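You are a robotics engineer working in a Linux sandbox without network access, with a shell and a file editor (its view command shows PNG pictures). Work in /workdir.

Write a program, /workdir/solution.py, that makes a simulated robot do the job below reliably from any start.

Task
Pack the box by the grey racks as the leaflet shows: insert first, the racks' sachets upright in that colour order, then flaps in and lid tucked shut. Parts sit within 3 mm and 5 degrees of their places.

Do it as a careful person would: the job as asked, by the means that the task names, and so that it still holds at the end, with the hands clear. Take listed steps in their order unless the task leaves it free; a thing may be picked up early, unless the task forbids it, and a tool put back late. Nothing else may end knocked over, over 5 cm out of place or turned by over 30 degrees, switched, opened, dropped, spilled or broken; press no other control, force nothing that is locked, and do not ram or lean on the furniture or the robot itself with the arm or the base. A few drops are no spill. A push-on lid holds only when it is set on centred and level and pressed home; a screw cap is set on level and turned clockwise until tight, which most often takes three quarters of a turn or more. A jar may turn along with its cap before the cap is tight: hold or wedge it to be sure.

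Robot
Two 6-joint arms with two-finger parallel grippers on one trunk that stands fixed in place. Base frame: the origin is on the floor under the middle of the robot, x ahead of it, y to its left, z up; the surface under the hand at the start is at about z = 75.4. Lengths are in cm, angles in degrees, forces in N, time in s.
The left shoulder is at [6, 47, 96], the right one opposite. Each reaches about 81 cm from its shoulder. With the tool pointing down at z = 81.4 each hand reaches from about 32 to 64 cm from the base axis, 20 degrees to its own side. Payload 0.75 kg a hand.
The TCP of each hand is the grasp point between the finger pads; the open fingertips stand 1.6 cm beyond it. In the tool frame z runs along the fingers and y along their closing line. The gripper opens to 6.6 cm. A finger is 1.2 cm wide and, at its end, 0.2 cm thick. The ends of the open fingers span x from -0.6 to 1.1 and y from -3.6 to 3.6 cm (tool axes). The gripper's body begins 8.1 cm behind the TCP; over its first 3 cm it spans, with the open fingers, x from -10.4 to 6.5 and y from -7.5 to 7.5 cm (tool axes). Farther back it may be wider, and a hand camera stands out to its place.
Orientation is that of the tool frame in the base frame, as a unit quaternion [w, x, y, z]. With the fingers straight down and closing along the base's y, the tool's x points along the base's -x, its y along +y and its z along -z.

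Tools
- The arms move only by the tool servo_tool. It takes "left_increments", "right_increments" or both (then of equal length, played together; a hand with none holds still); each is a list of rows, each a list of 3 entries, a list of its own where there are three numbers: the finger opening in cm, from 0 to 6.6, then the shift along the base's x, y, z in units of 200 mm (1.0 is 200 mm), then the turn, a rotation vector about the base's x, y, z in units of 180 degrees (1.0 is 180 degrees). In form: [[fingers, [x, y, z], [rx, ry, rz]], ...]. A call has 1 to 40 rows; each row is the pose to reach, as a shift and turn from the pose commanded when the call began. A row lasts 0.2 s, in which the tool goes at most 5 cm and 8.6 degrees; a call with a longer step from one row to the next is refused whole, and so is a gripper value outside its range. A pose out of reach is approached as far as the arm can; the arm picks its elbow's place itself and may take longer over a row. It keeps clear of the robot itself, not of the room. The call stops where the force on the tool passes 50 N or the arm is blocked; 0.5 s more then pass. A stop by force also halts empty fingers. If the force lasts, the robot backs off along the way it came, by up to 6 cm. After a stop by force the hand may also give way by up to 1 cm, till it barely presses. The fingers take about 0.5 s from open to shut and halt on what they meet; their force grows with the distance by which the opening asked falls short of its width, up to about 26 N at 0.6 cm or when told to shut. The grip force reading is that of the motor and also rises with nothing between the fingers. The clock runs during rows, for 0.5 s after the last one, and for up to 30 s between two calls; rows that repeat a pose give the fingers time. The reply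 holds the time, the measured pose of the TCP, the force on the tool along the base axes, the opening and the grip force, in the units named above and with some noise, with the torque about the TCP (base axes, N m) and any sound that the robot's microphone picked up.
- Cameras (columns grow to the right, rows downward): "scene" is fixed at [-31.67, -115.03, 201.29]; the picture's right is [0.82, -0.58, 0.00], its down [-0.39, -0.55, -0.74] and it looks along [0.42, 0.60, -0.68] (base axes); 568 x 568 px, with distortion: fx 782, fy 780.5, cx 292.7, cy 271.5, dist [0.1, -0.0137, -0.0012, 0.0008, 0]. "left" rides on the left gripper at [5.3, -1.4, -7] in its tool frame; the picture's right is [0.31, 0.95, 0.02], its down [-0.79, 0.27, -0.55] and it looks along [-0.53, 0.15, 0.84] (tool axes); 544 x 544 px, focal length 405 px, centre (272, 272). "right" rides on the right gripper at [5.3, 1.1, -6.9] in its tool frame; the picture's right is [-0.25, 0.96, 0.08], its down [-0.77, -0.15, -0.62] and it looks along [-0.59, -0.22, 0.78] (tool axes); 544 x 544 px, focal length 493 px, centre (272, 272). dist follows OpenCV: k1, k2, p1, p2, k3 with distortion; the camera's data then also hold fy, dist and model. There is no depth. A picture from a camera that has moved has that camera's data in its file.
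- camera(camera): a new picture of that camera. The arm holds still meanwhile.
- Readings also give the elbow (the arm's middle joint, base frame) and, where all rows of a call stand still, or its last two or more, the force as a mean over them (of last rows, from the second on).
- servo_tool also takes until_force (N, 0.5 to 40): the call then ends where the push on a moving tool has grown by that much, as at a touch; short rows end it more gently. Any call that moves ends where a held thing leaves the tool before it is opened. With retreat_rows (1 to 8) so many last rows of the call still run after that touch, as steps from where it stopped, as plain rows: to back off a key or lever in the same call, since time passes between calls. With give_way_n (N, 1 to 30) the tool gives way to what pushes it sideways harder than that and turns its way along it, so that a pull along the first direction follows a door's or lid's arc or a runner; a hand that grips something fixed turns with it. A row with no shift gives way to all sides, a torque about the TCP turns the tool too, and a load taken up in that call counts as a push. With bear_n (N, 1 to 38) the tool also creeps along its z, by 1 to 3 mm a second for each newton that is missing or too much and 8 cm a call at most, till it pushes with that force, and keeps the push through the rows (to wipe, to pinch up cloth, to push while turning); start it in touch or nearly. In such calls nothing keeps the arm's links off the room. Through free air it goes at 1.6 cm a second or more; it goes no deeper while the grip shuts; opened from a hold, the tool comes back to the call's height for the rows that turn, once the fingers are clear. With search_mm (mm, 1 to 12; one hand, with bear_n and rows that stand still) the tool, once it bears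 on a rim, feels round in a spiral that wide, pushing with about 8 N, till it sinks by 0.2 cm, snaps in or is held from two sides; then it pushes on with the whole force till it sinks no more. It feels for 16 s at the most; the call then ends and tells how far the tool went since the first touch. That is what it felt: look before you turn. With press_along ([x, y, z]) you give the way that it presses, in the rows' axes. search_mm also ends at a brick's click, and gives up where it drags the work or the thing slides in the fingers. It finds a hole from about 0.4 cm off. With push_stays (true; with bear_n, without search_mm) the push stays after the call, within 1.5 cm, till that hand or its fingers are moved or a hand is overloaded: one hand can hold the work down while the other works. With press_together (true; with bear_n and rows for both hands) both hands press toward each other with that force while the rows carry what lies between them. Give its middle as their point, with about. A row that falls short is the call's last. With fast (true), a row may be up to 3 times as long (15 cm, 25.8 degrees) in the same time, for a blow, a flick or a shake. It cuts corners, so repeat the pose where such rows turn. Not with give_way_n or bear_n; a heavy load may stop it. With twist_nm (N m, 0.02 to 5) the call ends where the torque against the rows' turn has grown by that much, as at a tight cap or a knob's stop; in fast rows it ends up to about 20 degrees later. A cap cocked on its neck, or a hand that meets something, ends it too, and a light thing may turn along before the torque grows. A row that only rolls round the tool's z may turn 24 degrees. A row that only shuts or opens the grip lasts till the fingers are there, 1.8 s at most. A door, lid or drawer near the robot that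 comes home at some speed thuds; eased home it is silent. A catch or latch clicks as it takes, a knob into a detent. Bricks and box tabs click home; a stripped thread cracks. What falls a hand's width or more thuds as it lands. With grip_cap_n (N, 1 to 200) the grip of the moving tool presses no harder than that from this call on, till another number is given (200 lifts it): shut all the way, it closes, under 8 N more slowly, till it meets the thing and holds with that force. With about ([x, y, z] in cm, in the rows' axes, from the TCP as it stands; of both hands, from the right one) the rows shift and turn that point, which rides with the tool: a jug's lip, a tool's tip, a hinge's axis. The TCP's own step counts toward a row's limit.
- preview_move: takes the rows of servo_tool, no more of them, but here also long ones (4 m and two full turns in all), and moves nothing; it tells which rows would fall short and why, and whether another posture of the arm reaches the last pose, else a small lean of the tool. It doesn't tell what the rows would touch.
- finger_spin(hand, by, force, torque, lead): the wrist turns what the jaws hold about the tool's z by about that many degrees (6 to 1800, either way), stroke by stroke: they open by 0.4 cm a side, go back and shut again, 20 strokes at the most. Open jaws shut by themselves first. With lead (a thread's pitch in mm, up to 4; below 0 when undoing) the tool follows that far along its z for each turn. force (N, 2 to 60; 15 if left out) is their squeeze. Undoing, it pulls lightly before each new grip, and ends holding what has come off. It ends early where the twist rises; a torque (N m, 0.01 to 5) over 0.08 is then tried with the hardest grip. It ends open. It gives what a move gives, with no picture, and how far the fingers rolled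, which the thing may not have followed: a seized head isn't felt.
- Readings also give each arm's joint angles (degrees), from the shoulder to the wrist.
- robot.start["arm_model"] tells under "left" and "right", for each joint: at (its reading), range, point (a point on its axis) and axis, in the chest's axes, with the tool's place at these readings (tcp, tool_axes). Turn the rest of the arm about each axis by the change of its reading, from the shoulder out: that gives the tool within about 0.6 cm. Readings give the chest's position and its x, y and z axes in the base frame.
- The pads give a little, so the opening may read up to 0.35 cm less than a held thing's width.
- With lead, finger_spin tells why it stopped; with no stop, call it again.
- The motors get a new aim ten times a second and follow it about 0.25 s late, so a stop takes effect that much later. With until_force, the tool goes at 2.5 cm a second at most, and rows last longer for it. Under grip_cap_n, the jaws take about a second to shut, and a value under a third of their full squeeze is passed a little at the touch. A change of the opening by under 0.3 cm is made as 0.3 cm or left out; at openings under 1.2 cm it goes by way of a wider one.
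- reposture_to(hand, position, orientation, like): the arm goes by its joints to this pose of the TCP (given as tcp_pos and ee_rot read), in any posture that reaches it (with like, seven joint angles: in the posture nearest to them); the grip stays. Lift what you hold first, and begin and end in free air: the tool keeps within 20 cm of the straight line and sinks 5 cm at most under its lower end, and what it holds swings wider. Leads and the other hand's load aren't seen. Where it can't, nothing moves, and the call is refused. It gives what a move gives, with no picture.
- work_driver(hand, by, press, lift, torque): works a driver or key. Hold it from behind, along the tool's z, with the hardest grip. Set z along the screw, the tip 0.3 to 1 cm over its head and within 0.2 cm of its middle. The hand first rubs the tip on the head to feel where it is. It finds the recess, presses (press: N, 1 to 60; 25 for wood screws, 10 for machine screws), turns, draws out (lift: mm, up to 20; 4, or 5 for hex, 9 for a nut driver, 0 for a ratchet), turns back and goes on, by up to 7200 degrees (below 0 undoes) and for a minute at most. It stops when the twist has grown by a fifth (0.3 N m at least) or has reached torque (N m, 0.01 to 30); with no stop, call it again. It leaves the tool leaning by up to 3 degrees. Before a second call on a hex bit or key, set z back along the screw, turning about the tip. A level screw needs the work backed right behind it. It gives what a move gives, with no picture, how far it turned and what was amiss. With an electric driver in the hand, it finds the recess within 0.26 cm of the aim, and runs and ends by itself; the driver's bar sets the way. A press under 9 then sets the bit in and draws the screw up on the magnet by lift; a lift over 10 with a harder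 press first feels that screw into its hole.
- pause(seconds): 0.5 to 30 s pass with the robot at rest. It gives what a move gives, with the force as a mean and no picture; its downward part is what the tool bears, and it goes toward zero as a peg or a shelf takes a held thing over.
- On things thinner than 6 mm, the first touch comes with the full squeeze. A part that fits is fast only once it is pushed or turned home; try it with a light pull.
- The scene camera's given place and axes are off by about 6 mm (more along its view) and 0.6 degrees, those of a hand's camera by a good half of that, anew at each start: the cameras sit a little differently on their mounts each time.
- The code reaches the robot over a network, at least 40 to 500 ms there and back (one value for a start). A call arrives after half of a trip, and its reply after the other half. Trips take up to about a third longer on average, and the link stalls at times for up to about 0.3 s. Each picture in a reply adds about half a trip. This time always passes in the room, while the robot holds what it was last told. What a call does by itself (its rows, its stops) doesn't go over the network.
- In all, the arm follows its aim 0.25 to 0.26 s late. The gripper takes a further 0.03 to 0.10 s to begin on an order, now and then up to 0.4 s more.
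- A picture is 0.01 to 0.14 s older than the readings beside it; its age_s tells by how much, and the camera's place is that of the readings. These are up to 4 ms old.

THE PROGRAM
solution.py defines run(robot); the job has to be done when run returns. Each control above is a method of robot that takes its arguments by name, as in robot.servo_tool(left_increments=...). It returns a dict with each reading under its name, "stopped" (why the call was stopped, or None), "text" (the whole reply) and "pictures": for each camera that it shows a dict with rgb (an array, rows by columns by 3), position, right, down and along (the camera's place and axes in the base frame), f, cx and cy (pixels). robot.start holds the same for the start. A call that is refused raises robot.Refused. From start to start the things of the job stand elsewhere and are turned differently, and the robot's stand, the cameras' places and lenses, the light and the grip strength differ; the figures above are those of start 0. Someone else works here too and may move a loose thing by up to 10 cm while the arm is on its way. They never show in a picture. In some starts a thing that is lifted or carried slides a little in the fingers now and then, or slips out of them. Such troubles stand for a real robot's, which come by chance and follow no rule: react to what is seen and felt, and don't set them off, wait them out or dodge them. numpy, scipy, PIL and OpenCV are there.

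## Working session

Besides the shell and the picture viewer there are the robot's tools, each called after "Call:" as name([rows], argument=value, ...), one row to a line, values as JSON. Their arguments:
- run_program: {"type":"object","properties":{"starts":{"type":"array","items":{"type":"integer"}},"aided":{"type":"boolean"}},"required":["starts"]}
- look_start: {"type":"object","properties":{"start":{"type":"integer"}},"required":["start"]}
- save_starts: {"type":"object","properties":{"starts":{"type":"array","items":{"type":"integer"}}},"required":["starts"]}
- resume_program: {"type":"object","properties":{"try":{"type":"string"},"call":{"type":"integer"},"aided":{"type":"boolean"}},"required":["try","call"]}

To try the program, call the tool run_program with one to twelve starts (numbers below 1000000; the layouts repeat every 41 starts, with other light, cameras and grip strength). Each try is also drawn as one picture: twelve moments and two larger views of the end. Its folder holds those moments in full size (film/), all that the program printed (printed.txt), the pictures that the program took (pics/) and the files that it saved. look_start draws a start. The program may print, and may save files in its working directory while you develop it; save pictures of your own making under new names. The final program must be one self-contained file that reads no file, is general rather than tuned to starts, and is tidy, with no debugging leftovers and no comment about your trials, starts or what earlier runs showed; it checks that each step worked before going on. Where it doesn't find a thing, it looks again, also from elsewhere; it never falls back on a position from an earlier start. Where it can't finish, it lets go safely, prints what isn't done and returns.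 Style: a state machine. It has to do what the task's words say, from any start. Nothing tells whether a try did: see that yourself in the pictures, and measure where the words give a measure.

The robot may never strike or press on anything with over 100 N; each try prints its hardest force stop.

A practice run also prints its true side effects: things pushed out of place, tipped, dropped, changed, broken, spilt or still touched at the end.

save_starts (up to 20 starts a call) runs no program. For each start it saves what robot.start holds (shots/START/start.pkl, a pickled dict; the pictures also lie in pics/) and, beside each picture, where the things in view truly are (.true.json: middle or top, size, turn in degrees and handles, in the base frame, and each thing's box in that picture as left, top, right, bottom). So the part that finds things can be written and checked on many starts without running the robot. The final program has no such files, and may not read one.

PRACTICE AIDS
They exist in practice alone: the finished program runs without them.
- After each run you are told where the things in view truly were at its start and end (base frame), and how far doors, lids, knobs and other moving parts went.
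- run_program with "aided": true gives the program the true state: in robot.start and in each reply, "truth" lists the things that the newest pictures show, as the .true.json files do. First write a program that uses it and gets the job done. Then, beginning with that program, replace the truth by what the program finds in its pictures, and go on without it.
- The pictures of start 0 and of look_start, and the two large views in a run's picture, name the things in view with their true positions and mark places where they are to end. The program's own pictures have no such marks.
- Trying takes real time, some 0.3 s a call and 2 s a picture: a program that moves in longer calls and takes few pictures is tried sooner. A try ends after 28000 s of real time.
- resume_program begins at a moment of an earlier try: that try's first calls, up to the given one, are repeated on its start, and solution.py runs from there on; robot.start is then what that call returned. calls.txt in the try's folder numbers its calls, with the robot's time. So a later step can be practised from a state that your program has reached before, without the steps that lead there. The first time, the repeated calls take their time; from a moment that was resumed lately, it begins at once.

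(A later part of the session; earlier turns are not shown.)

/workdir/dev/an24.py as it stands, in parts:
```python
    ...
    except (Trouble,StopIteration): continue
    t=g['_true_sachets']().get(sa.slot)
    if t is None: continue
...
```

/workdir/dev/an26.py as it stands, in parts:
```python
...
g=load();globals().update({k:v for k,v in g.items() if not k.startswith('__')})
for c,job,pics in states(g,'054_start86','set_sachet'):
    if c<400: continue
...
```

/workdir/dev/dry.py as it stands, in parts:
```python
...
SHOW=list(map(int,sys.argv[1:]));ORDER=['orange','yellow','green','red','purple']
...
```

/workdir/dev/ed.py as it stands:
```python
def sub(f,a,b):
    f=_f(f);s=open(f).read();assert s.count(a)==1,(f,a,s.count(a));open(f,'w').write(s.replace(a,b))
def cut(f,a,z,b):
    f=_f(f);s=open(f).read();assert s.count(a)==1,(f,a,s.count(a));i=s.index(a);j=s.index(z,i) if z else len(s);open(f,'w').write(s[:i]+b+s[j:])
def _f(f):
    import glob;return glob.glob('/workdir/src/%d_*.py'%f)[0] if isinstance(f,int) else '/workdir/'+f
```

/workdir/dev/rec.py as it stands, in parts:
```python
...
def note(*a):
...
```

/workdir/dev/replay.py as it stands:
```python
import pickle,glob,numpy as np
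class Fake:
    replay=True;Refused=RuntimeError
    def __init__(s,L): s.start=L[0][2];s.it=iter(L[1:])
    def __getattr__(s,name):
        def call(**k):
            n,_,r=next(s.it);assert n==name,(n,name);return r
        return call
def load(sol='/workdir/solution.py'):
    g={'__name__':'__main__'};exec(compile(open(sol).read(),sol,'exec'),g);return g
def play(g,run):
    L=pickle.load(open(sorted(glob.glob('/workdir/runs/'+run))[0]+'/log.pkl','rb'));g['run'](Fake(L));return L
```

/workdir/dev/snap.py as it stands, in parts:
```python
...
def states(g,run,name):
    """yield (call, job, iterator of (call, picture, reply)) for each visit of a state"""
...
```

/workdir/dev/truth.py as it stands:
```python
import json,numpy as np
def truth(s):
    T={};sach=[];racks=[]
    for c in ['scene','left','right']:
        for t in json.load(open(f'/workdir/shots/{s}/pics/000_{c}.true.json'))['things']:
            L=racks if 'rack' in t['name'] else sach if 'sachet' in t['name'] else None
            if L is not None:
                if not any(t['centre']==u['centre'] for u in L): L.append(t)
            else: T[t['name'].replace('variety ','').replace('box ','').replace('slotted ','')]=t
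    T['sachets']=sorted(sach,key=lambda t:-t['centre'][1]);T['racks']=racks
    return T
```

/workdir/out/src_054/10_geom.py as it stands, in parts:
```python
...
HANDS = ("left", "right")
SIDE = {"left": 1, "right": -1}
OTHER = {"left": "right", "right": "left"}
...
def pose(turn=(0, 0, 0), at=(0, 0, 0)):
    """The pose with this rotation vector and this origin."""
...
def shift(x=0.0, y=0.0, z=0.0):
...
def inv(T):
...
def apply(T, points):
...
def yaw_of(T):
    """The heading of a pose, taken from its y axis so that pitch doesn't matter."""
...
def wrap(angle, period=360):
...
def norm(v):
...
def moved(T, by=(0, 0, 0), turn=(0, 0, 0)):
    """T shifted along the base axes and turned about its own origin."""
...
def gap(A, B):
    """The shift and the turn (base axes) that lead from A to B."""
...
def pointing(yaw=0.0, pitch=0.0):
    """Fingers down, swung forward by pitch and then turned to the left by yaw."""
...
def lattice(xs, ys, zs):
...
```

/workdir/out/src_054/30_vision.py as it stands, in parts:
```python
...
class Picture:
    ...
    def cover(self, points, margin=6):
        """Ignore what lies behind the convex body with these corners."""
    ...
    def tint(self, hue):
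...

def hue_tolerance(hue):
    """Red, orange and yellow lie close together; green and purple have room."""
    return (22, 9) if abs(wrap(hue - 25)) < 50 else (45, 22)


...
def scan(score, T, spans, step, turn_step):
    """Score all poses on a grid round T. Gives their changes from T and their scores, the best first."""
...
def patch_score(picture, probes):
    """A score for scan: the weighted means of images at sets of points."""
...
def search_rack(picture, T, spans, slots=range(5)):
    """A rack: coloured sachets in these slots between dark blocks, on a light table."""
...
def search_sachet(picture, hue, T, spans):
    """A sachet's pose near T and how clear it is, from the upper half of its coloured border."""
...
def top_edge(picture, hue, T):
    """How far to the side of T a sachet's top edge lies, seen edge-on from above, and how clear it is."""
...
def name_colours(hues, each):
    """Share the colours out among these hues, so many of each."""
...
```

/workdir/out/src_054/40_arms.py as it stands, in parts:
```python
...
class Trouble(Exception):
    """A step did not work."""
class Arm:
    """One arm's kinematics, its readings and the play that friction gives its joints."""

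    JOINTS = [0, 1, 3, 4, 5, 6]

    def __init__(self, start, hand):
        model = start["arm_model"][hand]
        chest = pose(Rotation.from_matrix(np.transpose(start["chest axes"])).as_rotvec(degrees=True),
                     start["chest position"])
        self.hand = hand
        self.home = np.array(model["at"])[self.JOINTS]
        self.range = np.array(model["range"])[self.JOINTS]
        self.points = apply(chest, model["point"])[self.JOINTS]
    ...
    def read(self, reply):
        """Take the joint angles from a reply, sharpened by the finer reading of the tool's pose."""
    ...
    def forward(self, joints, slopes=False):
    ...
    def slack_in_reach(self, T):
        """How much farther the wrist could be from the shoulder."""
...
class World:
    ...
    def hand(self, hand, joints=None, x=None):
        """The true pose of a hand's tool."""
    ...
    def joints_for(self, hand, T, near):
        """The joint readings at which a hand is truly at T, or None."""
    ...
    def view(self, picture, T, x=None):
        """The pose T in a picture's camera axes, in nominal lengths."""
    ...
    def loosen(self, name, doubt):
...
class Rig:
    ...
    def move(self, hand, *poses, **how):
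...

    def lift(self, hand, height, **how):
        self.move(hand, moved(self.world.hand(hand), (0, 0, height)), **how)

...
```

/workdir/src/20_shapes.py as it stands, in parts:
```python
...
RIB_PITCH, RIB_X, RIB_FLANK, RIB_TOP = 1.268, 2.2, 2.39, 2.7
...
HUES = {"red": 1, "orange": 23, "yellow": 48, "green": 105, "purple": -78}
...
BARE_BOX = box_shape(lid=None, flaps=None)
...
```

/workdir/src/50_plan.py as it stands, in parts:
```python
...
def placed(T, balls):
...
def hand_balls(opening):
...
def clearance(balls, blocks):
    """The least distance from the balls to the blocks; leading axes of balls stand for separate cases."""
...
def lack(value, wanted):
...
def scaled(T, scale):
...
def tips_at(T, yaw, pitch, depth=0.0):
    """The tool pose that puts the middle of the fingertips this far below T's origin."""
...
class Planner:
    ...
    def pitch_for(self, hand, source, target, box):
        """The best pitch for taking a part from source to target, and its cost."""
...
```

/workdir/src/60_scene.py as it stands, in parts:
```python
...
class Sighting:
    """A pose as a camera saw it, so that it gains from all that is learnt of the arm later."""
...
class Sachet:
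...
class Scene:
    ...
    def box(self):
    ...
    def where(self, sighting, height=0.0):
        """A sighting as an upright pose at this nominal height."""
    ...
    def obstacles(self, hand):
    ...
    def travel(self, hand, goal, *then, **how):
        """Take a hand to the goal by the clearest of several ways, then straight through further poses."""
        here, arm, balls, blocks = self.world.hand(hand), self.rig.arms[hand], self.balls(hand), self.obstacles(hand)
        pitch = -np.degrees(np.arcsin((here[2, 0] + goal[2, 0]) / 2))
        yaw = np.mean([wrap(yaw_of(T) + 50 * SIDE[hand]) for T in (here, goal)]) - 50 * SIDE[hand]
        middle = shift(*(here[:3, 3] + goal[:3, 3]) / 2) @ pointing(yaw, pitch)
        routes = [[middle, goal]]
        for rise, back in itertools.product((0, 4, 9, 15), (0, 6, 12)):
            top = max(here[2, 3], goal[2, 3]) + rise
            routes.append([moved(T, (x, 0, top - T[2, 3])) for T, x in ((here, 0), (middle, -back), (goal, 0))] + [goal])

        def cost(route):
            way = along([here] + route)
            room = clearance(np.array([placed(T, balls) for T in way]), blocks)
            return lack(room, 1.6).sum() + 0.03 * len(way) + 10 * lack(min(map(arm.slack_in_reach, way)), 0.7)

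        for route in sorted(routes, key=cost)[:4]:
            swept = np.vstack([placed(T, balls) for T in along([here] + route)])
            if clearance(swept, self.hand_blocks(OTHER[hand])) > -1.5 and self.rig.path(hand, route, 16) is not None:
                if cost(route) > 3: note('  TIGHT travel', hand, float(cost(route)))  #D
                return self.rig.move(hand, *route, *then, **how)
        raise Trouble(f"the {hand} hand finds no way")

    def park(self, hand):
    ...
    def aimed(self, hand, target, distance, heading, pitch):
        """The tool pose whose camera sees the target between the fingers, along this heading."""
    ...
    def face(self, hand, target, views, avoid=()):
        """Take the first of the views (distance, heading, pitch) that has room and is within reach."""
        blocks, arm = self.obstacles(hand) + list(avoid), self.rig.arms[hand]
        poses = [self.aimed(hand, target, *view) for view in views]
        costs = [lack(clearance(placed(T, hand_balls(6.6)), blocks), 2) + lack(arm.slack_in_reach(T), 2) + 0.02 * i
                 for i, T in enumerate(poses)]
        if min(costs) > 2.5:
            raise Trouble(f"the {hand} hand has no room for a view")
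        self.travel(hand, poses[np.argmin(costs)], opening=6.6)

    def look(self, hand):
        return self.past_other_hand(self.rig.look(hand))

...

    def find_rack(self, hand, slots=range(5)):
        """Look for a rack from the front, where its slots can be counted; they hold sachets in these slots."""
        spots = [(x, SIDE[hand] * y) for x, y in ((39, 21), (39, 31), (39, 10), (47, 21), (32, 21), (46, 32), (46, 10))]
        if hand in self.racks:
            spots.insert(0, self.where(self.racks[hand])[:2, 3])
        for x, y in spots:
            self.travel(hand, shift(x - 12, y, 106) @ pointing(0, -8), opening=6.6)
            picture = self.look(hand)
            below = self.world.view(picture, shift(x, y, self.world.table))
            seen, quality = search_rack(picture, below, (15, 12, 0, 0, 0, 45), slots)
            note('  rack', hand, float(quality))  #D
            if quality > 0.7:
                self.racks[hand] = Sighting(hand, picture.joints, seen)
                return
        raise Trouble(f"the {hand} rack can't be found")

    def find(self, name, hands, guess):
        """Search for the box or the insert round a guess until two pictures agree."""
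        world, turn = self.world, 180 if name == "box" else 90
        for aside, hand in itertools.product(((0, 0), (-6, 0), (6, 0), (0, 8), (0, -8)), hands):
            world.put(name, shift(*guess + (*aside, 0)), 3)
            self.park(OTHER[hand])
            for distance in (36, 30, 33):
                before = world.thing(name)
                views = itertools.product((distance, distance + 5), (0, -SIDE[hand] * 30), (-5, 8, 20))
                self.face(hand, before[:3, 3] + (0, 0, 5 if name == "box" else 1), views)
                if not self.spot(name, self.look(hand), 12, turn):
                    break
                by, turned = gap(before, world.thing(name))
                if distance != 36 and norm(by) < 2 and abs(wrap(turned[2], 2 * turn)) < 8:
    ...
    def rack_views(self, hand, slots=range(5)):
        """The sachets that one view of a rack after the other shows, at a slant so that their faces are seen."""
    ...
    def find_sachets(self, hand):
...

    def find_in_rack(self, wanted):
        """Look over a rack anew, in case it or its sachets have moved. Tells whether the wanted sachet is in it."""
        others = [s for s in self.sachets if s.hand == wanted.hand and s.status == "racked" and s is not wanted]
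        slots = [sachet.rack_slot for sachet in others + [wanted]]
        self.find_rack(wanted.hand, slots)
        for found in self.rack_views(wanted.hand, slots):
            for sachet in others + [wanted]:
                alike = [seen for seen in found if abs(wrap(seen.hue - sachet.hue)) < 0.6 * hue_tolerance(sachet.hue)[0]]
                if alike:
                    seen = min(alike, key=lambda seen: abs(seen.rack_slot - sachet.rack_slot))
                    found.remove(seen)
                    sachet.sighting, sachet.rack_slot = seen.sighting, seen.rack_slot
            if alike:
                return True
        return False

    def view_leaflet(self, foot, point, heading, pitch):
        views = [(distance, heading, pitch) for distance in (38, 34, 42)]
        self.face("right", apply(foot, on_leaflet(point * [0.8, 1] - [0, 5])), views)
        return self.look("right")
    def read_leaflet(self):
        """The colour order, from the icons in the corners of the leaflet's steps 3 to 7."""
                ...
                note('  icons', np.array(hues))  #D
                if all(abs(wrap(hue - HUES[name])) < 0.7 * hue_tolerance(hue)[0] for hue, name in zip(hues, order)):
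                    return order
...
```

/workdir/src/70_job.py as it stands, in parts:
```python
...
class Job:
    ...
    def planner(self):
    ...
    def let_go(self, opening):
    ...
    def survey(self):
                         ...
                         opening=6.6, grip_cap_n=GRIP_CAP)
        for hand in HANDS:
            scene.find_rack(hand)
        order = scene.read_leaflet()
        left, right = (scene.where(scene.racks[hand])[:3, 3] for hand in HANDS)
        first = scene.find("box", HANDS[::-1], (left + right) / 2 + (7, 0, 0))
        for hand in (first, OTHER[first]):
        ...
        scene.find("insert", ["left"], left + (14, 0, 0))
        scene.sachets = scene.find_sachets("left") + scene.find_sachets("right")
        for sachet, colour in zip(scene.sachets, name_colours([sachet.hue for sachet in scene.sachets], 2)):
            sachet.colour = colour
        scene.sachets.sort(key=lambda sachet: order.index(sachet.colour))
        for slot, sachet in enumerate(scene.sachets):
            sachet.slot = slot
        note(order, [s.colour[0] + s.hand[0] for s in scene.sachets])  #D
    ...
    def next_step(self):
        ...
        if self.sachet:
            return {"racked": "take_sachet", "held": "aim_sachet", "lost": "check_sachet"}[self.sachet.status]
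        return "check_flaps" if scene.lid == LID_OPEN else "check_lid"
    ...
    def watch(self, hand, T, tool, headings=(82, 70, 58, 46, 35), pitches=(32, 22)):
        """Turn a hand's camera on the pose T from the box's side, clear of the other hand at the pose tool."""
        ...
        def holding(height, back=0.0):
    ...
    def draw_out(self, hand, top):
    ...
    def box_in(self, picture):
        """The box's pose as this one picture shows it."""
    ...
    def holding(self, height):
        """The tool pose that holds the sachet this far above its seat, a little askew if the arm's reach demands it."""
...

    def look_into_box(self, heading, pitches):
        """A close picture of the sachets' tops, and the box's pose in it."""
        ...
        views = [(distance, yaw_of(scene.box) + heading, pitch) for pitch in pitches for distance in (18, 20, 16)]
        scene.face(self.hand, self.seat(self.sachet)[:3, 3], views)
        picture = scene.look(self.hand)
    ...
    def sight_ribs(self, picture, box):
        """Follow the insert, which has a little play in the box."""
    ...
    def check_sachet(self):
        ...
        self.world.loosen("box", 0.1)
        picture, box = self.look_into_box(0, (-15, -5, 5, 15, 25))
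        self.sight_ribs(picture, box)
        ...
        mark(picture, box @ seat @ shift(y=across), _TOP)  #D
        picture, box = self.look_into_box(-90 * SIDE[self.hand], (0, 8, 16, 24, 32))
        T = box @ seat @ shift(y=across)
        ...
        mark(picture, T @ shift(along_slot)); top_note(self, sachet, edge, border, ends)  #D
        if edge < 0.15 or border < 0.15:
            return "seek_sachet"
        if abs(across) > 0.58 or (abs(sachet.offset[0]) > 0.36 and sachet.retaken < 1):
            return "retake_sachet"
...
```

```bash
cd /workdir && cat dev/dry.py | cut -c1-260; cat dev/lib.py | cut -c1-200 | head -40
```

```text
exec(open('/workdir/dev/lib.py').read())
from multiprocessing import Pool
import time
SHOW=list(map(int,sys.argv[1:]));ORDER=['orange','yellow','green','red','purple']
def one(s):
    t0=time.time();T=truth(s);S=T['sachets']
    if len(S)<10: return None
    st=start(s);arms={h:Arm(st,h) for h in HANDS};b=T['box'];k=b['size'][0]/14;z=b['centre'][2]-3.3*k
    B=pose((0,0,b['yaw']+90),b['centre'][:2]+[z]);I=pose((0,0,wrap(T['insert']['yaw']+90+20,180)-20),T['insert']['centre'][:2]+[z])
    stand=[block(I,[-5,-6.8,0],[5,6.8,12])];moves=[('left',I@shift(z=2.7),shift(z=2.8))];used=set();R=[]
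    for h,g in zip(HANDS,(S[:5],S[5:])):
        c=np.array([t['centre'] for t in g]);d=np.median(-np.diff(c,axis=0),0);Rk=pose((0,0,np.degrees(np.arctan2(-d[0],d[1]))),[*c.mean(0)[:2],z]);R.append(Rk)
        l=apply(inv(Rk),c);stand.append(block(Rk,[l[:,0].min()-4.7,-7.8*k,0],[l[:,0].max()+4.7,7.8*k,16]))
        for t,p in zip(g,l):
            slot=2*ORDER.index(NAME[t['name'].split()[0]]);slot+=slot in used;used.add(slot)
            moves.append((h,Rk@shift(p[0],p[1],6.7*k),scaled(box_seat(slot),k)))
    lf=T.get('leaflet') or (survey(s)[2]['leaflet'] if s in SURVEYED else None)
    Lf,kl=(pose((0,0,lf['yaw']+90),lf['centre'][:2]+[z])@shift(-lf['size'][1]/2),lf['size'][0]/42.4) if lf else (shift(*(R[1][:3,3]+[9,-11,0])),1)
    leaf=block(Lf@rot_y(15),[0,-21.2*kl,0],[4,21.2*kl,30.6*kl])
    P=Planner(arms,k,leaf,stand,min(r[0,3] for r in R)-4)
    r=P.place_for(B,moves,HANDS,1);G=r[1][-1] if r else B
    pc=[P.pitch_for(h,a,G@t,G) for h,a,t in moves]
    sl=min(arms[h].slack_in_reach(tips_at(G@t,0,p[0],-9)) for (h,a,t),p in zip(moves,pc))
    class F: start=st;Refused=RuntimeError
    J=Job(F());W=J.world;Sc=J.scene;W.x[:2]=z,k;W.put('box',G,.1);Sc.known.add('box');Sc.leaflet=True;Sc.leaflet_block=lambda:leaf
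    Sc.racks=dict(zip(HANDS,R));Sc.where=lambda T,h=0:T;msgs=[];worst={'j5':0,'jump':0,'apart':99,'margin':99,'wx':99};state=['']
    for h,a in J.rig.arms.items():
        a.mount=shift(5.3,-1.3*SIDE[h],-7);a.joints=J.rig.path(h,[shift(27,SIDE[h]*21,106)@pointing(0,-8)],16)[-1]
    globals().update(note=lambda *a:msgs.append(state[0]+str(a[1:])[:14]) if 'TIGHT' in a[0] else 0,tell=lambda *a:0,sachets=lambda *a:0,edge_support=lambda *a:0)
    def gb(routes,speed=16,opening=None,**kw):
        for h,ps in routes.items():
            a=J.rig.arms[h];p=J.rig.path(h,ps,speed)
            if opening is not None: a.width=opening
            if p is None: raise Trouble('reach '+h+str(apply(inv(G),ps[-1][:3,3])))
            if s in SHOW: print(state[0],h,'wx %.0f jump %.0f'%(np.abs(np.array(p)[:,4]).min(),np.abs(np.diff([a.joints]+p,axis=0)).max()),p[-1].round())
            for q in p:
                worst['jump']=max(worst['jump'],np.abs(q-a.joints).max());a.joints=q;worst['j5']=max(worst['j5'],abs(q[3]))
                worst['margin']=min(worst['margin'],(q-a.range[:,0]).min(),(a.range[:,1]-q).min());worst['wx']=min(worst['wx'],abs(q[4]))
                u,v=(placed(W.hand(g),Sc.balls(g)) for g in HANDS);d=float((norm(u[:,None,:3]-v[:,:3])-u[:,None,3]-v[:,3]).min())
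                if d<worst['apart']: worst['apart']=d;state[1:]=[state[0]]
    J.rig.go_both=gb;Sc.look=lambda h:Sighting(h,J.rig.arms[h].joints,None);Sc.spot=lambda *a:True
    try:
        for state[0] in 'check_flaps fold_flaps check_flaps lower_lid check_lid tuck_lid check_lid press_lid'.split(): getattr(J,state[0])();Sc.lid=Sc.lid or 30
    except Trouble as e: msgs.append(state[0]+' '+str(e))
    if s==0: print(arms['left'].range.T)
    return '%d (%.0f %.0f %.0f) %s %s %s'%(s,*G[:2,3],yaw_of(G),' '.join('%s %.0f'%i for i in worst.items()),state[1][:3],msgs or '')
print(*filter(None,Pool(2).map(one,SHOW or range(40))),sep='\n')
import glob,pickle,sys
sys.path.insert(0,'/workdir/dev')
for _f in sorted(glob.glob('/workdir/src/*.py')): exec(compile(open(_f).read(),_f,'exec'))
from truth import truth
from mont import mont
np.set_printoptions(precision=2,suppress=True,linewidth=200)
def start(s): return pickle.load(open(f'/workdir/shots/{s}/start.pkl','rb'))
def log(run): return pickle.load(open(sorted(glob.glob('/workdir/runs/'+run))[0]+'/log.pkl','rb'))
class _Fake:
    def __init__(s,L): s.start=L[0][2];s.Refused=RuntimeError
    def camera(s,camera): return s.reply
def survey(s):
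    """rig, {(hand,tag):picture}, truth"""
    L=log(f'011_start{s}');f=_Fake(L);rig=Rig(f);P={}
    for n,k,r in L[1:]:
        if n=='servo_tool':
            for a in rig.arms.values(): a.read(r)
        elif 'tag' in r: f.reply=r;P[k['camera'],r['tag']]=rig.look(k['camera'])
    al=[t for _,_,r in L for t in r.get('truth',[])]
    get=lambda n:sorted({tuple(np.round(np.array(t['centre'])/2)):t for t in al[::-1] if t['name'].endswith(n)}.values(),key=lambda t:-t['centre'][1])
    b=get('variety box')[0];k=b['size'][0]/14;z=b['foot_top_z'][0]
    ps=lambda t,p=180:pose((0,0,wrap(t['yaw']+90,p)),t['centre'][:2]+[z])
    T={'k':k,'z':z,'box':ps(b,360),'insert':ps(get('insert')[0]),'left rack':ps(get('rack')[0]),'right rack':ps(get('rack')[-1]),'sachets':get('sachet'),'leaflet':(get('leaflet')+[None])[0]}
    return rig,P,T
SURVEYED=[0,3,4,12,14,15,26,28,29,36]
def bgr(p): return np.ascontiguousarray(p.rgb.clip(0,255).astype(np.uint8)[...,::-1])
def draw(p,shape=None,T=None,im=None,col=(0,255,0),z=1):
    if im is None: im=cv2.resize(bgr(p),None,fx=z,fy=z,interpolation=cv2.INTER_CUBIC)
    z=im.shape[0]/544
    if shape is not None:
        for u in p.outline(shape,T)[1]: cv2.circle(im,tuple(np.rint(((u+.5)*z-.5)*8).astype(int).tolist()),8,col,-1,cv2.LINE_AA,3)
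    return im
def up(im,text=''):
    im=np.ascontiguousarray(im[::-1,::-1]);cv2.putText(im,str(text),(5,25),0,.8,(0,255,255),2);return im
NAME={'orange':'orange','lemon':'yellow','apple':'green','berry':'red','grape':'purple'}
_c=[[x,0,z] for x,z in((-SACHET_X,0),(SACHET_X,0),(SACHET_X,-5.9),(-SACHET_X,-5.9))];SACH=Shape([[_c[i],_c[(i+1)%4]] for i in range(4)],step=.3)
```

```bash
cd /workdir/dev && cat > an28.py <<'E'
from snap import *
g=load();globals().update({k:v for k,v in g.items() if not k.startswith('__')})
def top_border(picture,hue,T):
    image=cv2.GaussianBlur(picture.tint(hue),(0,0),0.05*picture.focal/norm(T[:3,3]));xs=np.linspace(-4.2,4.2,40)
    ch,sc=scan(patch_score(picture,[(image,lattice(xs,0,[-0.2,-0.35]),1),(image,lattice(xs,0,0.25),-0.8)]),T,(0,0,0.45,0,0,0),0.05,1)
    return sc[0],ch[0][2]
P=[];N=[]
for run in ('054_start82','054_start86','054_start90','055_start82','055_start86','055_start135'):
  for c,job,pics in states(g,run,'check_sachet'):
    try:
        sc,w,sa=job.scene,job.world,job.sachet;w.loosen('box',.1)
        i,p0,r=next(pics);b0=job.box_in(p0);job.sight_ribs(p0,b0)
        i,p,r=next(pics);box=job.box_in(p)
    except (Trouble,StopIteration): continue
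    t=g['_true_sachets']().get(sa.slot)
    for d,L in ((0,P),(1,N)):
        if sa.slot+d>9: continue
        seat=scaled(inv(sc.box)@job.seat(sa),1/w.scale)@shift(y=-d*RIB_PITCH);across,edge=top_edge(p0,sa.hue,b0@seat)
        T0=box@seat@shift(y=across);_,border=search_sachet(p,sa.hue,T0,(0,0,.2,0,0,0))
        L.append((run[-7:]+' %d s%d%s'%(i,sa.slot,sa.hand[0]),across,edge,border,*top_border(p,sa.hue,T0),np.nan if t is None else t[2]))
f=lambda L:print(*['%s ac %.2f e %.2f b %.2f new %.2f dz %.2f z %.1f'%l for l in L],sep='\n')
f(sorted(P,key=lambda l:l[4])[:9]);print();f(sorted(N,key=lambda l:-l[4])[:4]);print();f(sorted([n for n in N if abs(n[1])<.58],key=lambda l:-l[4]-l[2])[:5])
E
python3 an28.py
```

```text
start82 323 s5r ac 0.65 e 0.47 b 0.10 new 0.10 dz 0.45 z nan
start90 379 s9r ac -0.26 e 0.24 b 0.10 new 0.21 dz -0.05 z 3.3
start86 166 s1r ac -0.36 e 0.61 b 0.20 new 0.23 dz 0.45 z 3.2
start86 257 s3r ac -0.30 e 0.69 b 0.44 new 0.24 dz -0.40 z 3.2
start82 451 s9l ac 0.51 e 0.15 b 0.14 new 0.26 dz -0.10 z 3.3
start82 136 s1r ac -0.28 e 0.67 b 0.34 new 0.32 dz -0.45 z 3.3
start86 198 s1r ac -0.24 e 0.59 b 0.41 new 0.32 dz -0.30 z 3.2
start82 378 s9l ac 0.27 e 0.10 b 0.21 new 0.34 dz -0.15 z 3.3
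start86 147 s1r ac -0.26 e 0.69 b 0.25 new 0.34 dz 0.45 z 3.5

start90 282 s6l ac 0.65 e 0.08 b 0.62 new 0.95 dz -0.35 z 3.3
start82 169 s2l ac 0.65 e 0.06 b 0.59 new 0.77 dz -0.45 z 3.3
start86 405 s7r ac 0.65 e 0.02 b 0.48 new 0.71 dz 0.05 z 3.2
start90 139 s1l ac 0.65 e 0.02 b 0.33 new 0.69 dz -0.45 z 3.3

tart135 110 s0l ac -0.26 e 0.00 b 0.04 new 0.00 dz -0.30 z 3.2
start86 129 s0l ac -0.18 e 0.00 b 0.03 new 0.00 dz 0.05 z 3.2
start82 107 s0l ac -0.08 e 0.00 b 0.05 new 0.00 dz -0.45 z 3.3
```

```bash
cd /workdir && cat > /tmp/e3.py <<'E'
exec(open('/workdir/dev/ed.py').read())
cut(60,'''    def find_rack(''','''    def find(self, name''',
'''    def find_rack(self, hand, guess, slots=range(5)):
        """Look round a guess for a rack with sachets in these slots, until it is seen whole between the fingers."""
        for x, y in ((0, 0), (0, 9), (0, -9), (8, 0), (-7, 0), (7, 10), (7, -10)):
            place, spans = np.array([guess[0] + x, guess[1] + y, self.world.table]), (15, 12, 0, 0, 0, 45)
            self.travel(hand, shift(*place + (-12, 0, 31)) @ pointing(0, -8), opening=6.6)
            for looks in range(4):
                picture = self.look(hand)
                if "box" in self.known:
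                    picture.cover(apply(self.world.view(picture, self.box), BARE_BOX.points))
                seen, quality = search_rack(picture, self.world.view(picture, shift(*place)), spans, slots)
                before, place = place, self.where(Sighting(hand, picture.joints, seen))[:3, 3]
                note('  rack', hand, float(quality), place)  #D
                if quality < 0.55 or norm(place[:2] - guess[:2]) > 22:
                    break
                if looks and quality > 0.68 and norm(place - before) < 1.6:
                    self.racks[hand] = Sighting(hand, picture.joints, seen)
                    return place
                spans = (6, 7, 0, 0, 0, 45)
                self.face(hand, place + (0, 0, 4), itertools.product((34, 38), (0, -SIDE[hand] * 20), (-8, 4, 16)))
        raise Trouble(f"the {hand} rack can't be found")

''')
cut(60,'''    def find_in_rack(''','''    def view_leaflet(''',
'''    def find_in_rack(self, wanted):
        """Look over a rack anew, in case it or its sachets have moved. Tells whether the wanted sachet is in it."""
        hand = wanted.hand
        sachets = [s for s in self.sachets if s.hand == hand and s.status == "racked" and s is not wanted] + [wanted]
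        slots = [sachet.rack_slot for sachet in sachets]
        with suppress(Trouble):
            self.find_rack(hand, self.where(self.racks[hand])[:3, 3], slots)
        for found in self.rack_views(hand, slots):
            for sachet in sachets:
                alike = [seen for seen in found if same_colour(seen.hue, sachet.hue)]
                if alike:
                    seen = min(alike, key=lambda seen: abs(seen.rack_slot - sachet.rack_slot))
                    found.remove(seen)
                    sachet.sighting, sachet.rack_slot = seen.sighting, seen.rack_slot
            if alike:
                return True
        return False

''')
sub(60,'''all(abs(wrap(hue - HUES[name])) < 0.7 * hue_tolerance(hue)[0] for hue, name in zip(hues, order))''','''all(same_colour(hue, HUES[name]) for hue, name in zip(hues, order))''')
sub(30,'''def hue_tolerance(hue):''','''def same_colour(hue, other):
    return abs(wrap(hue - other)) < 0.65 * hue_tolerance(other)[0]


def hue_tolerance(hue):''')
cut(70,'''        for hand in HANDS:
            scene.find_rack(hand)
''','''        first = scene.find(''','''        left = scene.find_rack("left", (39, 21))
        right = scene.find_rack("right", left - (0, 43, 0))
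        order = scene.read_leaflet()
''')
sub(70,'''            sachet.colour = colour
''','''            sachet.colour = colour
        if not all(same_colour(sachet.hue, HUES[sachet.colour]) for sachet in sachets):
            raise Trouble("the racks don't show two sachets of each colour")
''')
sub(70,'''        scene.sachets = scene.find_sachets("left") + scene.find_sachets("right")
        for sachet, colour in zip(scene.sachets, name_colours([sachet.hue for sachet in scene.sachets], 2)):''',
'''        sachets = scene.find_sachets("left") + scene.find_sachets("right")
        for sachet, colour in zip(sachets, name_colours([sachet.hue for sachet in sachets], 2)):''')
sub(70,'''        scene.sachets.sort(key=lambda''','''        scene.sachets = sorted(sachets, key=lambda''')
sub(70,'''        if edge < 0.15 or border < 0.15:
            return "seek_sachet"
        if abs(across) > 0.58 or''','''        beside = abs(across) > 0.6
        if edge + border < 0.15 or (beside and edge < 0.15):
            return "seek_sachet"
        if beside or''')
sub(70,'(0, (-15, -5, 5, 15, 25))','(0, range(-15, 50, 10))')
sub(70,'(0, 8, 16, 24, 32))','range(0, 50, 8))')
E
python3 /tmp/e3.py; head -22 src/10_geom.py; for r in runs/05[1-5]_*; do grep -h -E " sachet (left|right) |icons" $r/notes.txt 2>/dev/null | head -11; done | python3 -c "
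import sys,re,numpy as np
H={'red': 1, 'orange': 23, 'yellow': 48, 'green': 105, 'purple': -78};D={k:[] for k in H};I={k:[] for k in H}
for l in sys.stdin:
    if 'icons' in l: hs=[float(x) for x in re.findall(r'-?\d+\.?\d*',l.split('icons')[1])];T=I
    else:
        q,h=map(float,l.split()[-2:]);hs=[h]*(q>.25);T=D
    for h in hs:
        k=min(H,key=lambda k:abs((h-H[k]+180)%360-180));T[k].append((h-H[k]+180)%360-180)
for k in H: print(k,np.round([min(D[k]),max(D[k]),min(I[k]),max(I[k])]))"
```

```text
import copy
import itertools
from collections import Counter
from dataclasses import dataclass
from functools import cached_property

import cv2
import numpy as np
from scipy.optimize import linear_sum_assignment
from scipy.spatial.transform import Rotation

HANDS = ("left", "right")
SIDE = {"left": 1, "right": -1}
OTHER = {"left": "right", "right": "left"}


# ---------------------------------------------------------------- geometry
# A pose is a 4 x 4 matrix. Lengths are in cm and angles in degrees.

def pose(turn=(0, 0, 0), at=(0, 0, 0)):
    """The pose with this rotation vector and this origin."""
    T = np.eye(4)
red [-9.  9. -9.  3.]
orange [-10.   6.  -5.   2.]
yellow [ -5.  10. -11.   2.]
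green [-17.  12.  -6.  16.]
purple [-13.  21.  -9.  39.]
```

```bash
cd /workdir && sed -i 's/^from dataclasses import dataclass/from contextlib import suppress\nfrom dataclasses import dataclass/' src/10_geom.py && sed -i 's/< 0.65 \* hue_tolerance(other)/< 0.7 * hue_tolerance(other)/' src/30_vision.py && python3 - <<'E'
import glob,re
for f in sorted(glob.glob('/workdir/runs/05[1-5]_*/notes.txt')+glob.glob('/workdir/runs/04[5]_*/notes.txt')):
    o=[];ic=[]
    for l in open(f):
        if '== place_box' in l: break
        if 'icons' in l: ic.append([round(float(x)) for x in re.findall(r'-?\d+\.?\d*',l.split('icons')[1])])
        m=re.search(r'sachet (l|r)\w+ \d ([\d.]+) (-?[\d.]+)',l)
        if m and float(m[2])>.25 and -20<float(m[3])<36: o.append('%s%.0f'%(m[1],float(m[3])))
    if o and (any(6<float(x[1:])<19 for x in o) or len(ic)>1 or any(abs(i[1]-48)>8 for i in ic)): print(f.split('/')[-2],o,ic)
E
```

```text
045_start18 ['l3', 'l20', 'r24', 'r7'] [[23, 50, 111, 353, 276]]
045_start36 ['r22', 'r21', 'r-6', 'r22', 'r21', 'r22', 'r20', 'r-6', 'r22', 'r21', 'r-6', 'r-5'] [[20, 49, 113, 349, 263], [20, 49, 113, 350, 265]]
045_start4 ['l-6', 'l22', 'l-6', 'l22', 'r-4', 'r18'] [[19, 48, 113, 351, 266]]
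045_start7 ['l9', 'l23', 'r7', 'r29'] [[26, 51, 105, 2, 277]]
045_start8 ['l3', 'l21', 'l23', 'r7'] [[20, 55, 132, 354, 260]]
051_start46 ['l4', 'l9', 'r28', 'r28'] [[23, 48, 102, 359, 285]]
051_start49 ['l10', 'l25', 'l26', 'r2'] [[18, 45, 104, 352, 274]]
051_start75 ['l7', 'r24', 'r3', 'r28'] [[25, 48, 105, 359, 282]]
053_start100 ['l13', 'l26', 'r25', 'r6'] [[22, 47, 104, 354, 281]]
053_start86 ['l-4', 'l24', 'r7', 'r24'] [[23, 48, 120, 0, 296]]
053_start90 ['l9', 'l25', 'l27', 'r6'] [[22, 48, 108, 359, 284]]
053_start97 ['l3', 'l24', 'l10', 'r28'] [[24, 48, 102, 4, 296]]
054_start82 ['l1', 'l28', 'r-3', 'r24'] [[20, 37, 99, 355, 283]]
054_start86 ['l-4', 'l23', 'r7', 'r24'] [[22, 49, 119, 1, 321], [20, 49, 113, 360, 305]]
054_start90 ['l9', 'l25', 'l27', 'r6'] [[22, 48, 108, 359, 282]]
```

```bash
cd /workdir && python3 - <<'E'
s=open('dev/dry.py').read()
s=s.replace("a.mount=shift(5.3,-1.3*SIDE[h],-7);","raw=st['pictures'][h];a.mount=inv(a.reading)@pose(Rotation.from_matrix(np.column_stack([raw['right'],raw['down'],raw['along']])).as_rotvec(degrees=True),raw['position']);")
s=s.replace("Sc.where=lambda T,h=0:T;","Sc.where=lambda T,h=0:T;Sc.sachets=sorted([Sachet(h,0,a,0,slot=int(round(4.5-t[1,3]/k/RIB_PITCH))) for h,a,t in moves[1:]],key=lambda s:s.slot);")
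s=s.replace("""    try:
        for state[0] in""","""    worst['view']=0;face0=Sc.face
    def face(h,target,views,avoid=()):
        views=list(views);bl=Sc.obstacles(h)+list(avoid);ps=[Sc.aimed(h,target,*v) for v in views]
        c=min(lack(clearance(placed(T,hand_balls(6.6)),bl),2)+lack(J.rig.arms[h].slack_in_reach(T),2)+.02*i for i,T in enumerate(ps))
        if c>1.2: msgs.append('%s%s%.1f'%(state[0],h[0],c))
        worst['view']=max(worst['view'],c);face0(h,target,views,avoid)
    Sc.face=face
    for sa in Sc.sachets:
      try:
        J.sachet=sa;h=sa.hand;top=sa.sighting;J.pitch,_=J.planner().pitch_for(h,top,J.seat(sa),G);state[0]='take%d'%sa.slot
        if norm(gap(W.hand(OTHER[h]),G)[0][:2])<14: Sc.park(OTHER[h])
        Sc.face(h,top[:3,3]-(0,0,1),[(d,yaw_of(top)+SIDE[h]*hd,8) for hd in (-55,-40,55) for d in (22,26)])
        Sc.face(h,top[:3,3]-(0,0,1),[(d,yaw_of(top)-SIDE[h]*15,p) for d in (17,21,25) for p in (5,15)])
        Sc.travel(h,tips_at(top,0,J.pitch,-2.5),tips_at(top,0,J.pitch,1.2),opening=.2);J.draw_out(h,top);state[0]='aim%d'%sa.slot
        mid=J.seat(sa)@shift(z=3.1);J.watch(OTHER[h],mid,J.holding(8.6),(48,55,40,62),(27,35));Sc.travel(h,J.holding(10.3),J.holding(8.6));J.watch(OTHER[h],mid,J.holding(8.6))
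        J.rig.move(h,J.holding(0));J.let_go(1);J.rig.lift(h,5);state[0]='chk%d'%sa.slot
        for hd,ps in ((0,range(-15,50,10)),(-90*SIDE[h],range(0,50,8))): Sc.face(h,J.seat(sa)[:3,3],[(d,yaw_of(G)+hd,p) for p in ps for d in (18,20,16)])
      except Trouble as e: msgs.append(state[0]+' '+str(e))
      sa.status='packed';J.grip=None;Sc.loads[h]=np.zeros((0,4))
    try:
        for state[0] in""")
s=s.replace("print(*filter(None,Pool(2).map(one,SHOW or range(40))),sep='\\n')","print(*[l for l in filter(None,Pool(2).map(one,SHOW or range(40))) if '[' in l or SHOW],sep='\\n')").replace("    if s==0: print(arms['left'].range.T)\n","")
open('dev/dry.py','w').write(s)
E
time python3 dev/dry.py | cut -c1-420
```

```text
multiprocessing.pool.RemoteTraceback: 
"""
Traceback (most recent call last):
  File "/workdir/dev/dry.py", line 51, in one
    J.sachet=sa;h=sa.hand;top=sa.sighting;J.pitch,_=J.planner().pitch_for(h,top,J.seat(sa),G);state[0]='take%d'%sa.slot
                                                                                ~~~~~~^^^^
  File "/workdir/src/70_job.py", line 32, in seat
    return self.scene.in_box(shift(y=insert[1, 3]) @ box_seat(sachet.slot) @ rot_z(yaw_of(insert)))
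                                     ~~~~~~^^^^^^
TypeError: 'NoneType' object is not subscriptable
"""

The above exception was the direct cause of the following exception:

Traceback (most recent call last):
  File "/workdir/dev/dry.py", line 65, in <module>
    print(*[l for l in filter(None,Pool(2).map(one,SHOW or range(40))) if '[' in l or SHOW],sep='\n')
                                   ~~~~~~~~~~~^^^^^^^^^^^^^^^^^^^^^^^
TypeError: 'NoneType' object is not subscriptable

real	0m6.507s
user	0m10.834s
sys	0m0.427s
```

```bash
cd /workdir && sed -i "s/    worst\['view'\]=0;/    Sc.insert_in_box=np.eye(4);worst['view']=0;/; s/check_flaps fold_flaps check_flaps lower_lid check_lid tuck_lid check_lid press_lid/check_flaps fold_flaps check_flaps lower_lid/" dev/dry.py && time python3 dev/dry.py 2>&1 | tail -25 | cut -c1-330
```

```text
3 (40 10 25) j5 75 jump 23 apart -0 margin 7 wx 7 view 5 low ['chk1r5.2', 'chk1 the right hand has no room for a view', 'chk3r2.5', 'chk3 the right hand has no room for a view', 'chk4r2.3', 'chk5r1.9', 'chk9r2.5']
4 (47 3 10) j5 167 jump 117 apart 3 margin 6 wx 1 view 2 chk ['chk1r1.5', 'chk8 the left hand finds no way', 'take9 the left hand finds no way', 'check_flaps the left hand finds no way']
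12 (43 11 25) j5 79 jump 21 apart -1 margin 6 wx 6 view 27 low ['chk1r27.3', 'chk1 the right hand has no room for a view', 'chk3r21.6', 'chk3 the right hand has no room for a view', 'chk5r19.7', 'chk5 the right hand has no room for a view', 'chk6r18.8', 'chk6 the right hand has no room for a view', 'chk7r18.6', 'chk7 the right h
13 (44 8 25) j5 71 jump 20 apart -1 margin 11 wx 9 view 22 low ['chk1r19.2', 'chk1 the right hand has no room for a view', 'chk3r20.1', 'chk3 the right hand has no room for a view', 'chk5r20.8', 'chk5 the right hand has no room for a view', 'chk7r21.4', 'chk7 the right hand has no room for a view', 'chk9r21.9', 'chk9 the right h
33 (42 6 25) j5 66 jump 20 apart -0 margin 11 wx 11 view 8 low ['chk1r6.1', 'chk1 the right hand has no room for a view', 'chk3r6.9', 'chk3 the right hand has no room for a view', 'chk5r7.3', 'chk5 the right hand has no room for a view', 'chk7r7.7', 'chk7 the right hand has no room for a view', 'chk9r7.5', 'chk9 the right hand h
39 (39 11 25) j5 74 jump 26 apart 0 margin 8 wx 5 view 12 low ['chk1r7.2', 'chk1 the right hand has no room for a view', 'chk3r7.7', 'chk3 the right hand has no room for a view', 'chk5r9.1', 'chk5 the right hand has no room for a view', 'chk8r10.5', 'chk8 the right hand has no room for a view', 'chk9r11.8', 'chk9 the right hand 
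real	2m6.147s
user	4m0.014s
sys	0m0.799s
```

```bash
cd /workdir && cat > /tmp/e4.py <<'E'
exec(open('/workdir/dev/ed.py').read())
cut(60,'''        if min(costs) > 2.5:''','''    def look(self''','''        for i in np.argsort(costs):
            joints = self.world.joints_for(hand, poses[i], arm.joints) if costs[i] < 2.5 else None
            if joints is not None and abs(joints[Arm.WRIST_BEND]) > 14:
                return self.travel(hand, poses[i], opening=6.6)
        raise Trouble(f"the {hand} hand has no room for a view")

''')
sub(40,'''    JOINTS = [0, 1, 3, 4, 5, 6]
''','''    JOINTS, WRIST_BEND = [0, 1, 3, 4, 5, 6], 4
''')
cut(70,'''    def look_into_box(''','''        scene.face(self.hand, self.seat(self.sachet)[:3, 3], views)''','''    def look_into_box(self, headings, pitches):
        """A close picture of the sachets' tops, and the box's pose in it."""
        scene = self.scene
        views = [(distance, yaw_of(scene.box) - SIDE[self.hand] * heading, pitch)
                 for heading in headings for pitch in pitches for distance in (18, 21)]
''')
sub(70,'(0, range(-15, 50, 10))','([0], range(-15, 50, 10))')
sub(70,'(-90 * SIDE[self.hand], range(0, 50, 8))','((90, 72, 55), range(0, 45, 10))')
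sub('dev/dry.py',"for hd,ps in ((0,range(-15,50,10)),(-90*SIDE[h],range(0,50,8))): Sc.face(h,J.seat(sa)[:3,3],[(d,yaw_of(G)+hd,p) for p in ps for d in (18,20,16)])","for hds,ps in (([0],range(-15,50,10)),((90,72,55),range(0,45,10))): Sc.face(h,J.seat(sa)[:3,3],[(d,yaw_of(G)-SIDE[h]*hd,p) for hd in hds for p in ps for d in (18,21)])")
sub('dev/dry.py',"worst['wx']=min(worst['wx'],abs(q[4]))","worst['wx']=min(worst['wx'],abs(q[4]));abs(q[4])<6 and state[0]+'WX' not in msgs and msgs.append(state[0]+'WX')")
E
python3 /tmp/e4.py;  python3 dev/dry.py 2>&1 | tail -25 | cut -c1-330
```

```text
4 (47 3 10) j5 167 jump 117 apart 3 margin 6 wx 1 view 0 chk ['take8WX', 'aim8WX', 'chk8 the left hand has no room for a view', 'take9 the left hand finds no way', 'fold_flaps the left hand finds no way']
38 (39 6 10) j5 75 jump 29 apart 0 margin 16 wx 9 view 0 low ["chk0('left', 3.345", "chk1('left', 3.345", "chk2('left', 3.345"]
39 (39 11 25) j5 74 jump 26 apart 0 margin 8 wx 5 view 0 low ['fold_flapsWX']
```

```bash
cd /workdir && python3 dev/dry.py 4 2>&1 | grep -E "^(aim7|take8|aim8|chk7|take6) left" | cut -c1-100; python3 dev/dry.py 39 2>&1 | grep -E "^(check_flaps|fold_flaps)" | head -8 | cut -c1-100
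```

```text
(no output)
```

```bash
cd /workdir && python3 -u dev/dry.py 4 2>&1 | grep -E "^(aim7|take8|aim8|chk7|take6) left" | cut -c1-100; python3 -u dev/dry.py 39 2>&1 | grep -E "^(check_flaps|fold_flaps)" | head -8 | cut -c1-100
```

```text
(no output)
```

```bash
cd /workdir && python3 -u dev/dry.py 4 2>&1 | tail -5 | cut -c1-200; grep -n "SHOW" dev/dry.py | cut -c1-160
```

```text
    return self._map_async(func, iterable, mapstar, chunksize).get()
           ~~~~~~~~~~~~~~~~~~~~~~~~~~~~~~~~~~~~~~~~~~~~~~~~~~~~~~~^^
    raise self._value
IndexError: too many indices for array: array is 1-dimensional, but 2 were indexed
4:SHOW=list(map(int,sys.argv[1:]));ORDER=['orange','yellow','green','red','purple']
35:            if s in SHOW: print(state[0],h,'wx %.0f jump %.0f'%(np.abs(np.array(p)[:,4]).min(),np.abs(np.diff([a.joints]+p,axis=0)).max()),p[-1].round())
65:print(*[l for l in filter(None,Pool(2).map(one,SHOW or range(40))) if '[' in l or SHOW],sep='\n')
```

```bash
cd /workdir && sed -i 's/if s in SHOW: print/if s in SHOW and p: print/' dev/dry.py; python3 -u dev/dry.py 4 2>&1 | grep -E "^(aim7|take8|aim8|chk7|take6) left" | cut -c1-100; python3 -u dev/dry.py 39 2>&1 | grep -E "^(check_flaps|fold_flaps)" | head -6 | cut -c1-100
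```

```text
take6 left wx 56 jump 5 [ 22.  19.  93.   9.  67. -83.]
take6 left wx 58 jump 8 [ 30.  22.  96.   3.  58. -35.]
take6 left wx 12 jump 13 [ 33.  23. 115. -14.  12.  19.]
take6 left wx 14 jump 2 [ 33.  19. 114. -10.  17.  15.]
take6 left wx 21 jump 4 [ 33.  11. 110.  -6.  29.  10.]
aim7 left wx 44 jump 7 [ 52.   7. 101.   0.  44.  -0.]
aim7 left wx 43 jump 13 [ 33.  20.  93.  32.  52. -69.]
take8 left wx 56 jump 4 [ 18.  19.  92.   9.  68. -88.]
take8 left wx 58 jump 8 [ 26.  21.  97.   4.  58. -40.]
take8 left wx 3 jump 13 [ 28.  23. 127.   3. -15.  -2.]
take8 left wx 9 jump 2 [ 28.  18. 127.   5.  -9.  -4.]
take8 left wx 1 jump 117 [  28.    7.  124.  167.   -4. -166.]
aim8 left wx 4 jump 55 [ 62.  58.  39. 135. -74. -99.]
aim8 left wx 67 jump 3 [ 62.  64.  43. 132. -67. -92.]
aim8 left wx 69 jump 2 [ 62.  60.  42. 134. -71. -96.]
check_flaps right wx 72 jump 7 [59.  1. 92.  0. 86. 59.]
check_flaps left wx 34 jump 17 [55. 24. 73.  0. 83. 61.]
fold_flaps left wx 5 jump 26 [ 50.   6. 138. -65.   5.  44.]
fold_flaps right wx 19 jump 9 [ 56.  35.  91. -17.  19.  68.]
fold_flaps left wx 6 jump 5 [ 52.  15. 129. -62.   7.  43.]
fold_flaps right wx 20 jump 1 [ 60.  40.  84. -22.  22.  76.]
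```

```bash
cd /workdir && python3 - <<'E'
import pickle,numpy as np,glob
L=pickle.load(open('runs/054_start86/log.pkl','rb'))
for i in range(409,420):
    n,k,r=L[i]
    if n=='servo_tool' and 'left_increments' in k: print(i,len(k['left_increments']),r['left_joint angles'],r['stopped'])
for d in sorted(glob.glob('runs/0[45]*')):
    try: L=pickle.load(open(d+'/log.pkl','rb'))
    except: continue
    o=[]
    for h in ('left','right'):
        Q=np.array([r[h+'_joint angles'] for n,k,r in L if h+'_joint angles' in r])
        if Q[:,5].min()<5 or np.abs(Q[:,4]).max()>85: o.append((h,Q[:,5].min(),np.abs(Q[:,4]).max()))
    if o: print(d[5:],str(o).replace('np.float64',''),end='; ')
E
```

```text
409 8 [27.1, 18.2, 0.0, 98.8, 0.0, 58.4, -33.8] None
411 23 [29.1, 14.9, 0.0, 127.8, 2.9, -9.0, -4.4] None
412 2 [28.6, 18.1, 0.0, 128.4, -5.6, -13.0, 3.0] None
413 3 [28.8, 21.6, 0.0, 128.2, -2.5, -15.9, 0.7] None
414 3 [28.8, 21.8, 0.0, 128.0, -2.5, -16.0, 0.9] None
415 4 [28.7, 17.0, 0.0, 127.3, -2.2, -10.2, 0.4] None
416 5 [28.9, 7.1, 0.0, 124.5, -4.7, 2.2, 2.6] None
418 26 [63.0, 59.9, 0.0, 35.2, -47.3, 77.1, 77.8] None
419 2 [63.0, 56.3, 0.0, 38.2, -46.6, 74.7, 81.0] None
045_start4 [('left', (-9.1), (76.1)), ('right', (7.3), (112.5))]; 048_start41 [('right', (4.7), (59.7))]; 054_start86 [('left', (-16.1), (168.2)), ('right', (7.2), (110.0))]; 055_start86 [('right', (9.5), (127.8))]; 
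```

```bash
cd /workdir && cat > /tmp/e5.py <<'E'
exec(open('/workdir/dev/ed.py').read())
sub(40,'''    def lift(self, hand''','''    def bend_wrist(self, hand):
        """Bend a wrist that is straight or bent backward the usual way, lest the next path turn it over."""
        arm = self.arms[hand]
        if arm.joints[Arm.WRIST_BEND] < 4:
            like = np.r_[arm.joints[:3], 0, 12, wrap(arm.joints[3] + arm.joints[5])]
            turn = np.roll(Rotation.from_matrix(arm.forward(like)[:3, :3]).as_quat(), 1)
            arm.read(self.robot.reposture_to(hand=hand, position=(arm.reading[:3, 3] + (0, 0, 3)).tolist(),
                                             orientation=turn.tolist(), like=np.insert(like, 2, 0).tolist()))
            arm.lead = np.zeros(6)
            note('  BENT', hand, like, arm.joints)  #D

    def lift(self, hand''')
sub(60,'''then straight through further poses."""
''','''then straight through further poses."""
        self.rig.bend_wrist(hand)
''')
E
python3 /tmp/e5.py; python3 dev/build.py && python3 dev/lint.py; sed -n 5,22p dev/rec.py
```

```text
[] 2008
class _Rec:
    def __init__(s, robot):
        s._r = robot; s.start = robot.start; s.Refused = robot.Refused; s.log = [('start', {}, robot.start)]; s.lines = []; s.t = 0
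    def __getattr__(s, name):
        def call(**kw):
            try: r = getattr(s._r, name)(**kw)
            except s.Refused as e:
                s.log.append((name, kw, {'refused': str(e)})); note('REFUSED', e); raise
            s.log.append((name, kw, r)); s.t = r.get('time_s', s.t)
            if r.get('stopped'): note('STOPPED', r['stopped'])
            odd = [l for l in r.get('text', '').split('\n') if not l.startswith(('left_', 'right_', 'time_s', 'chest', 'taken', 'left joints', 'right joints', 'truth'))]
            if odd: note('TEXT', *odd)
            return r
        return call
_REC = None
def note(*a):
    with np.printoptions(precision=2, suppress=True, linewidth=200):
        _REC.lines.append('[%d %.0fs] ' % (len(_REC.log) - 1, _REC.t) + ' '.join('%.2f' % x if isinstance(x, float) else str(x) for x in a))
```

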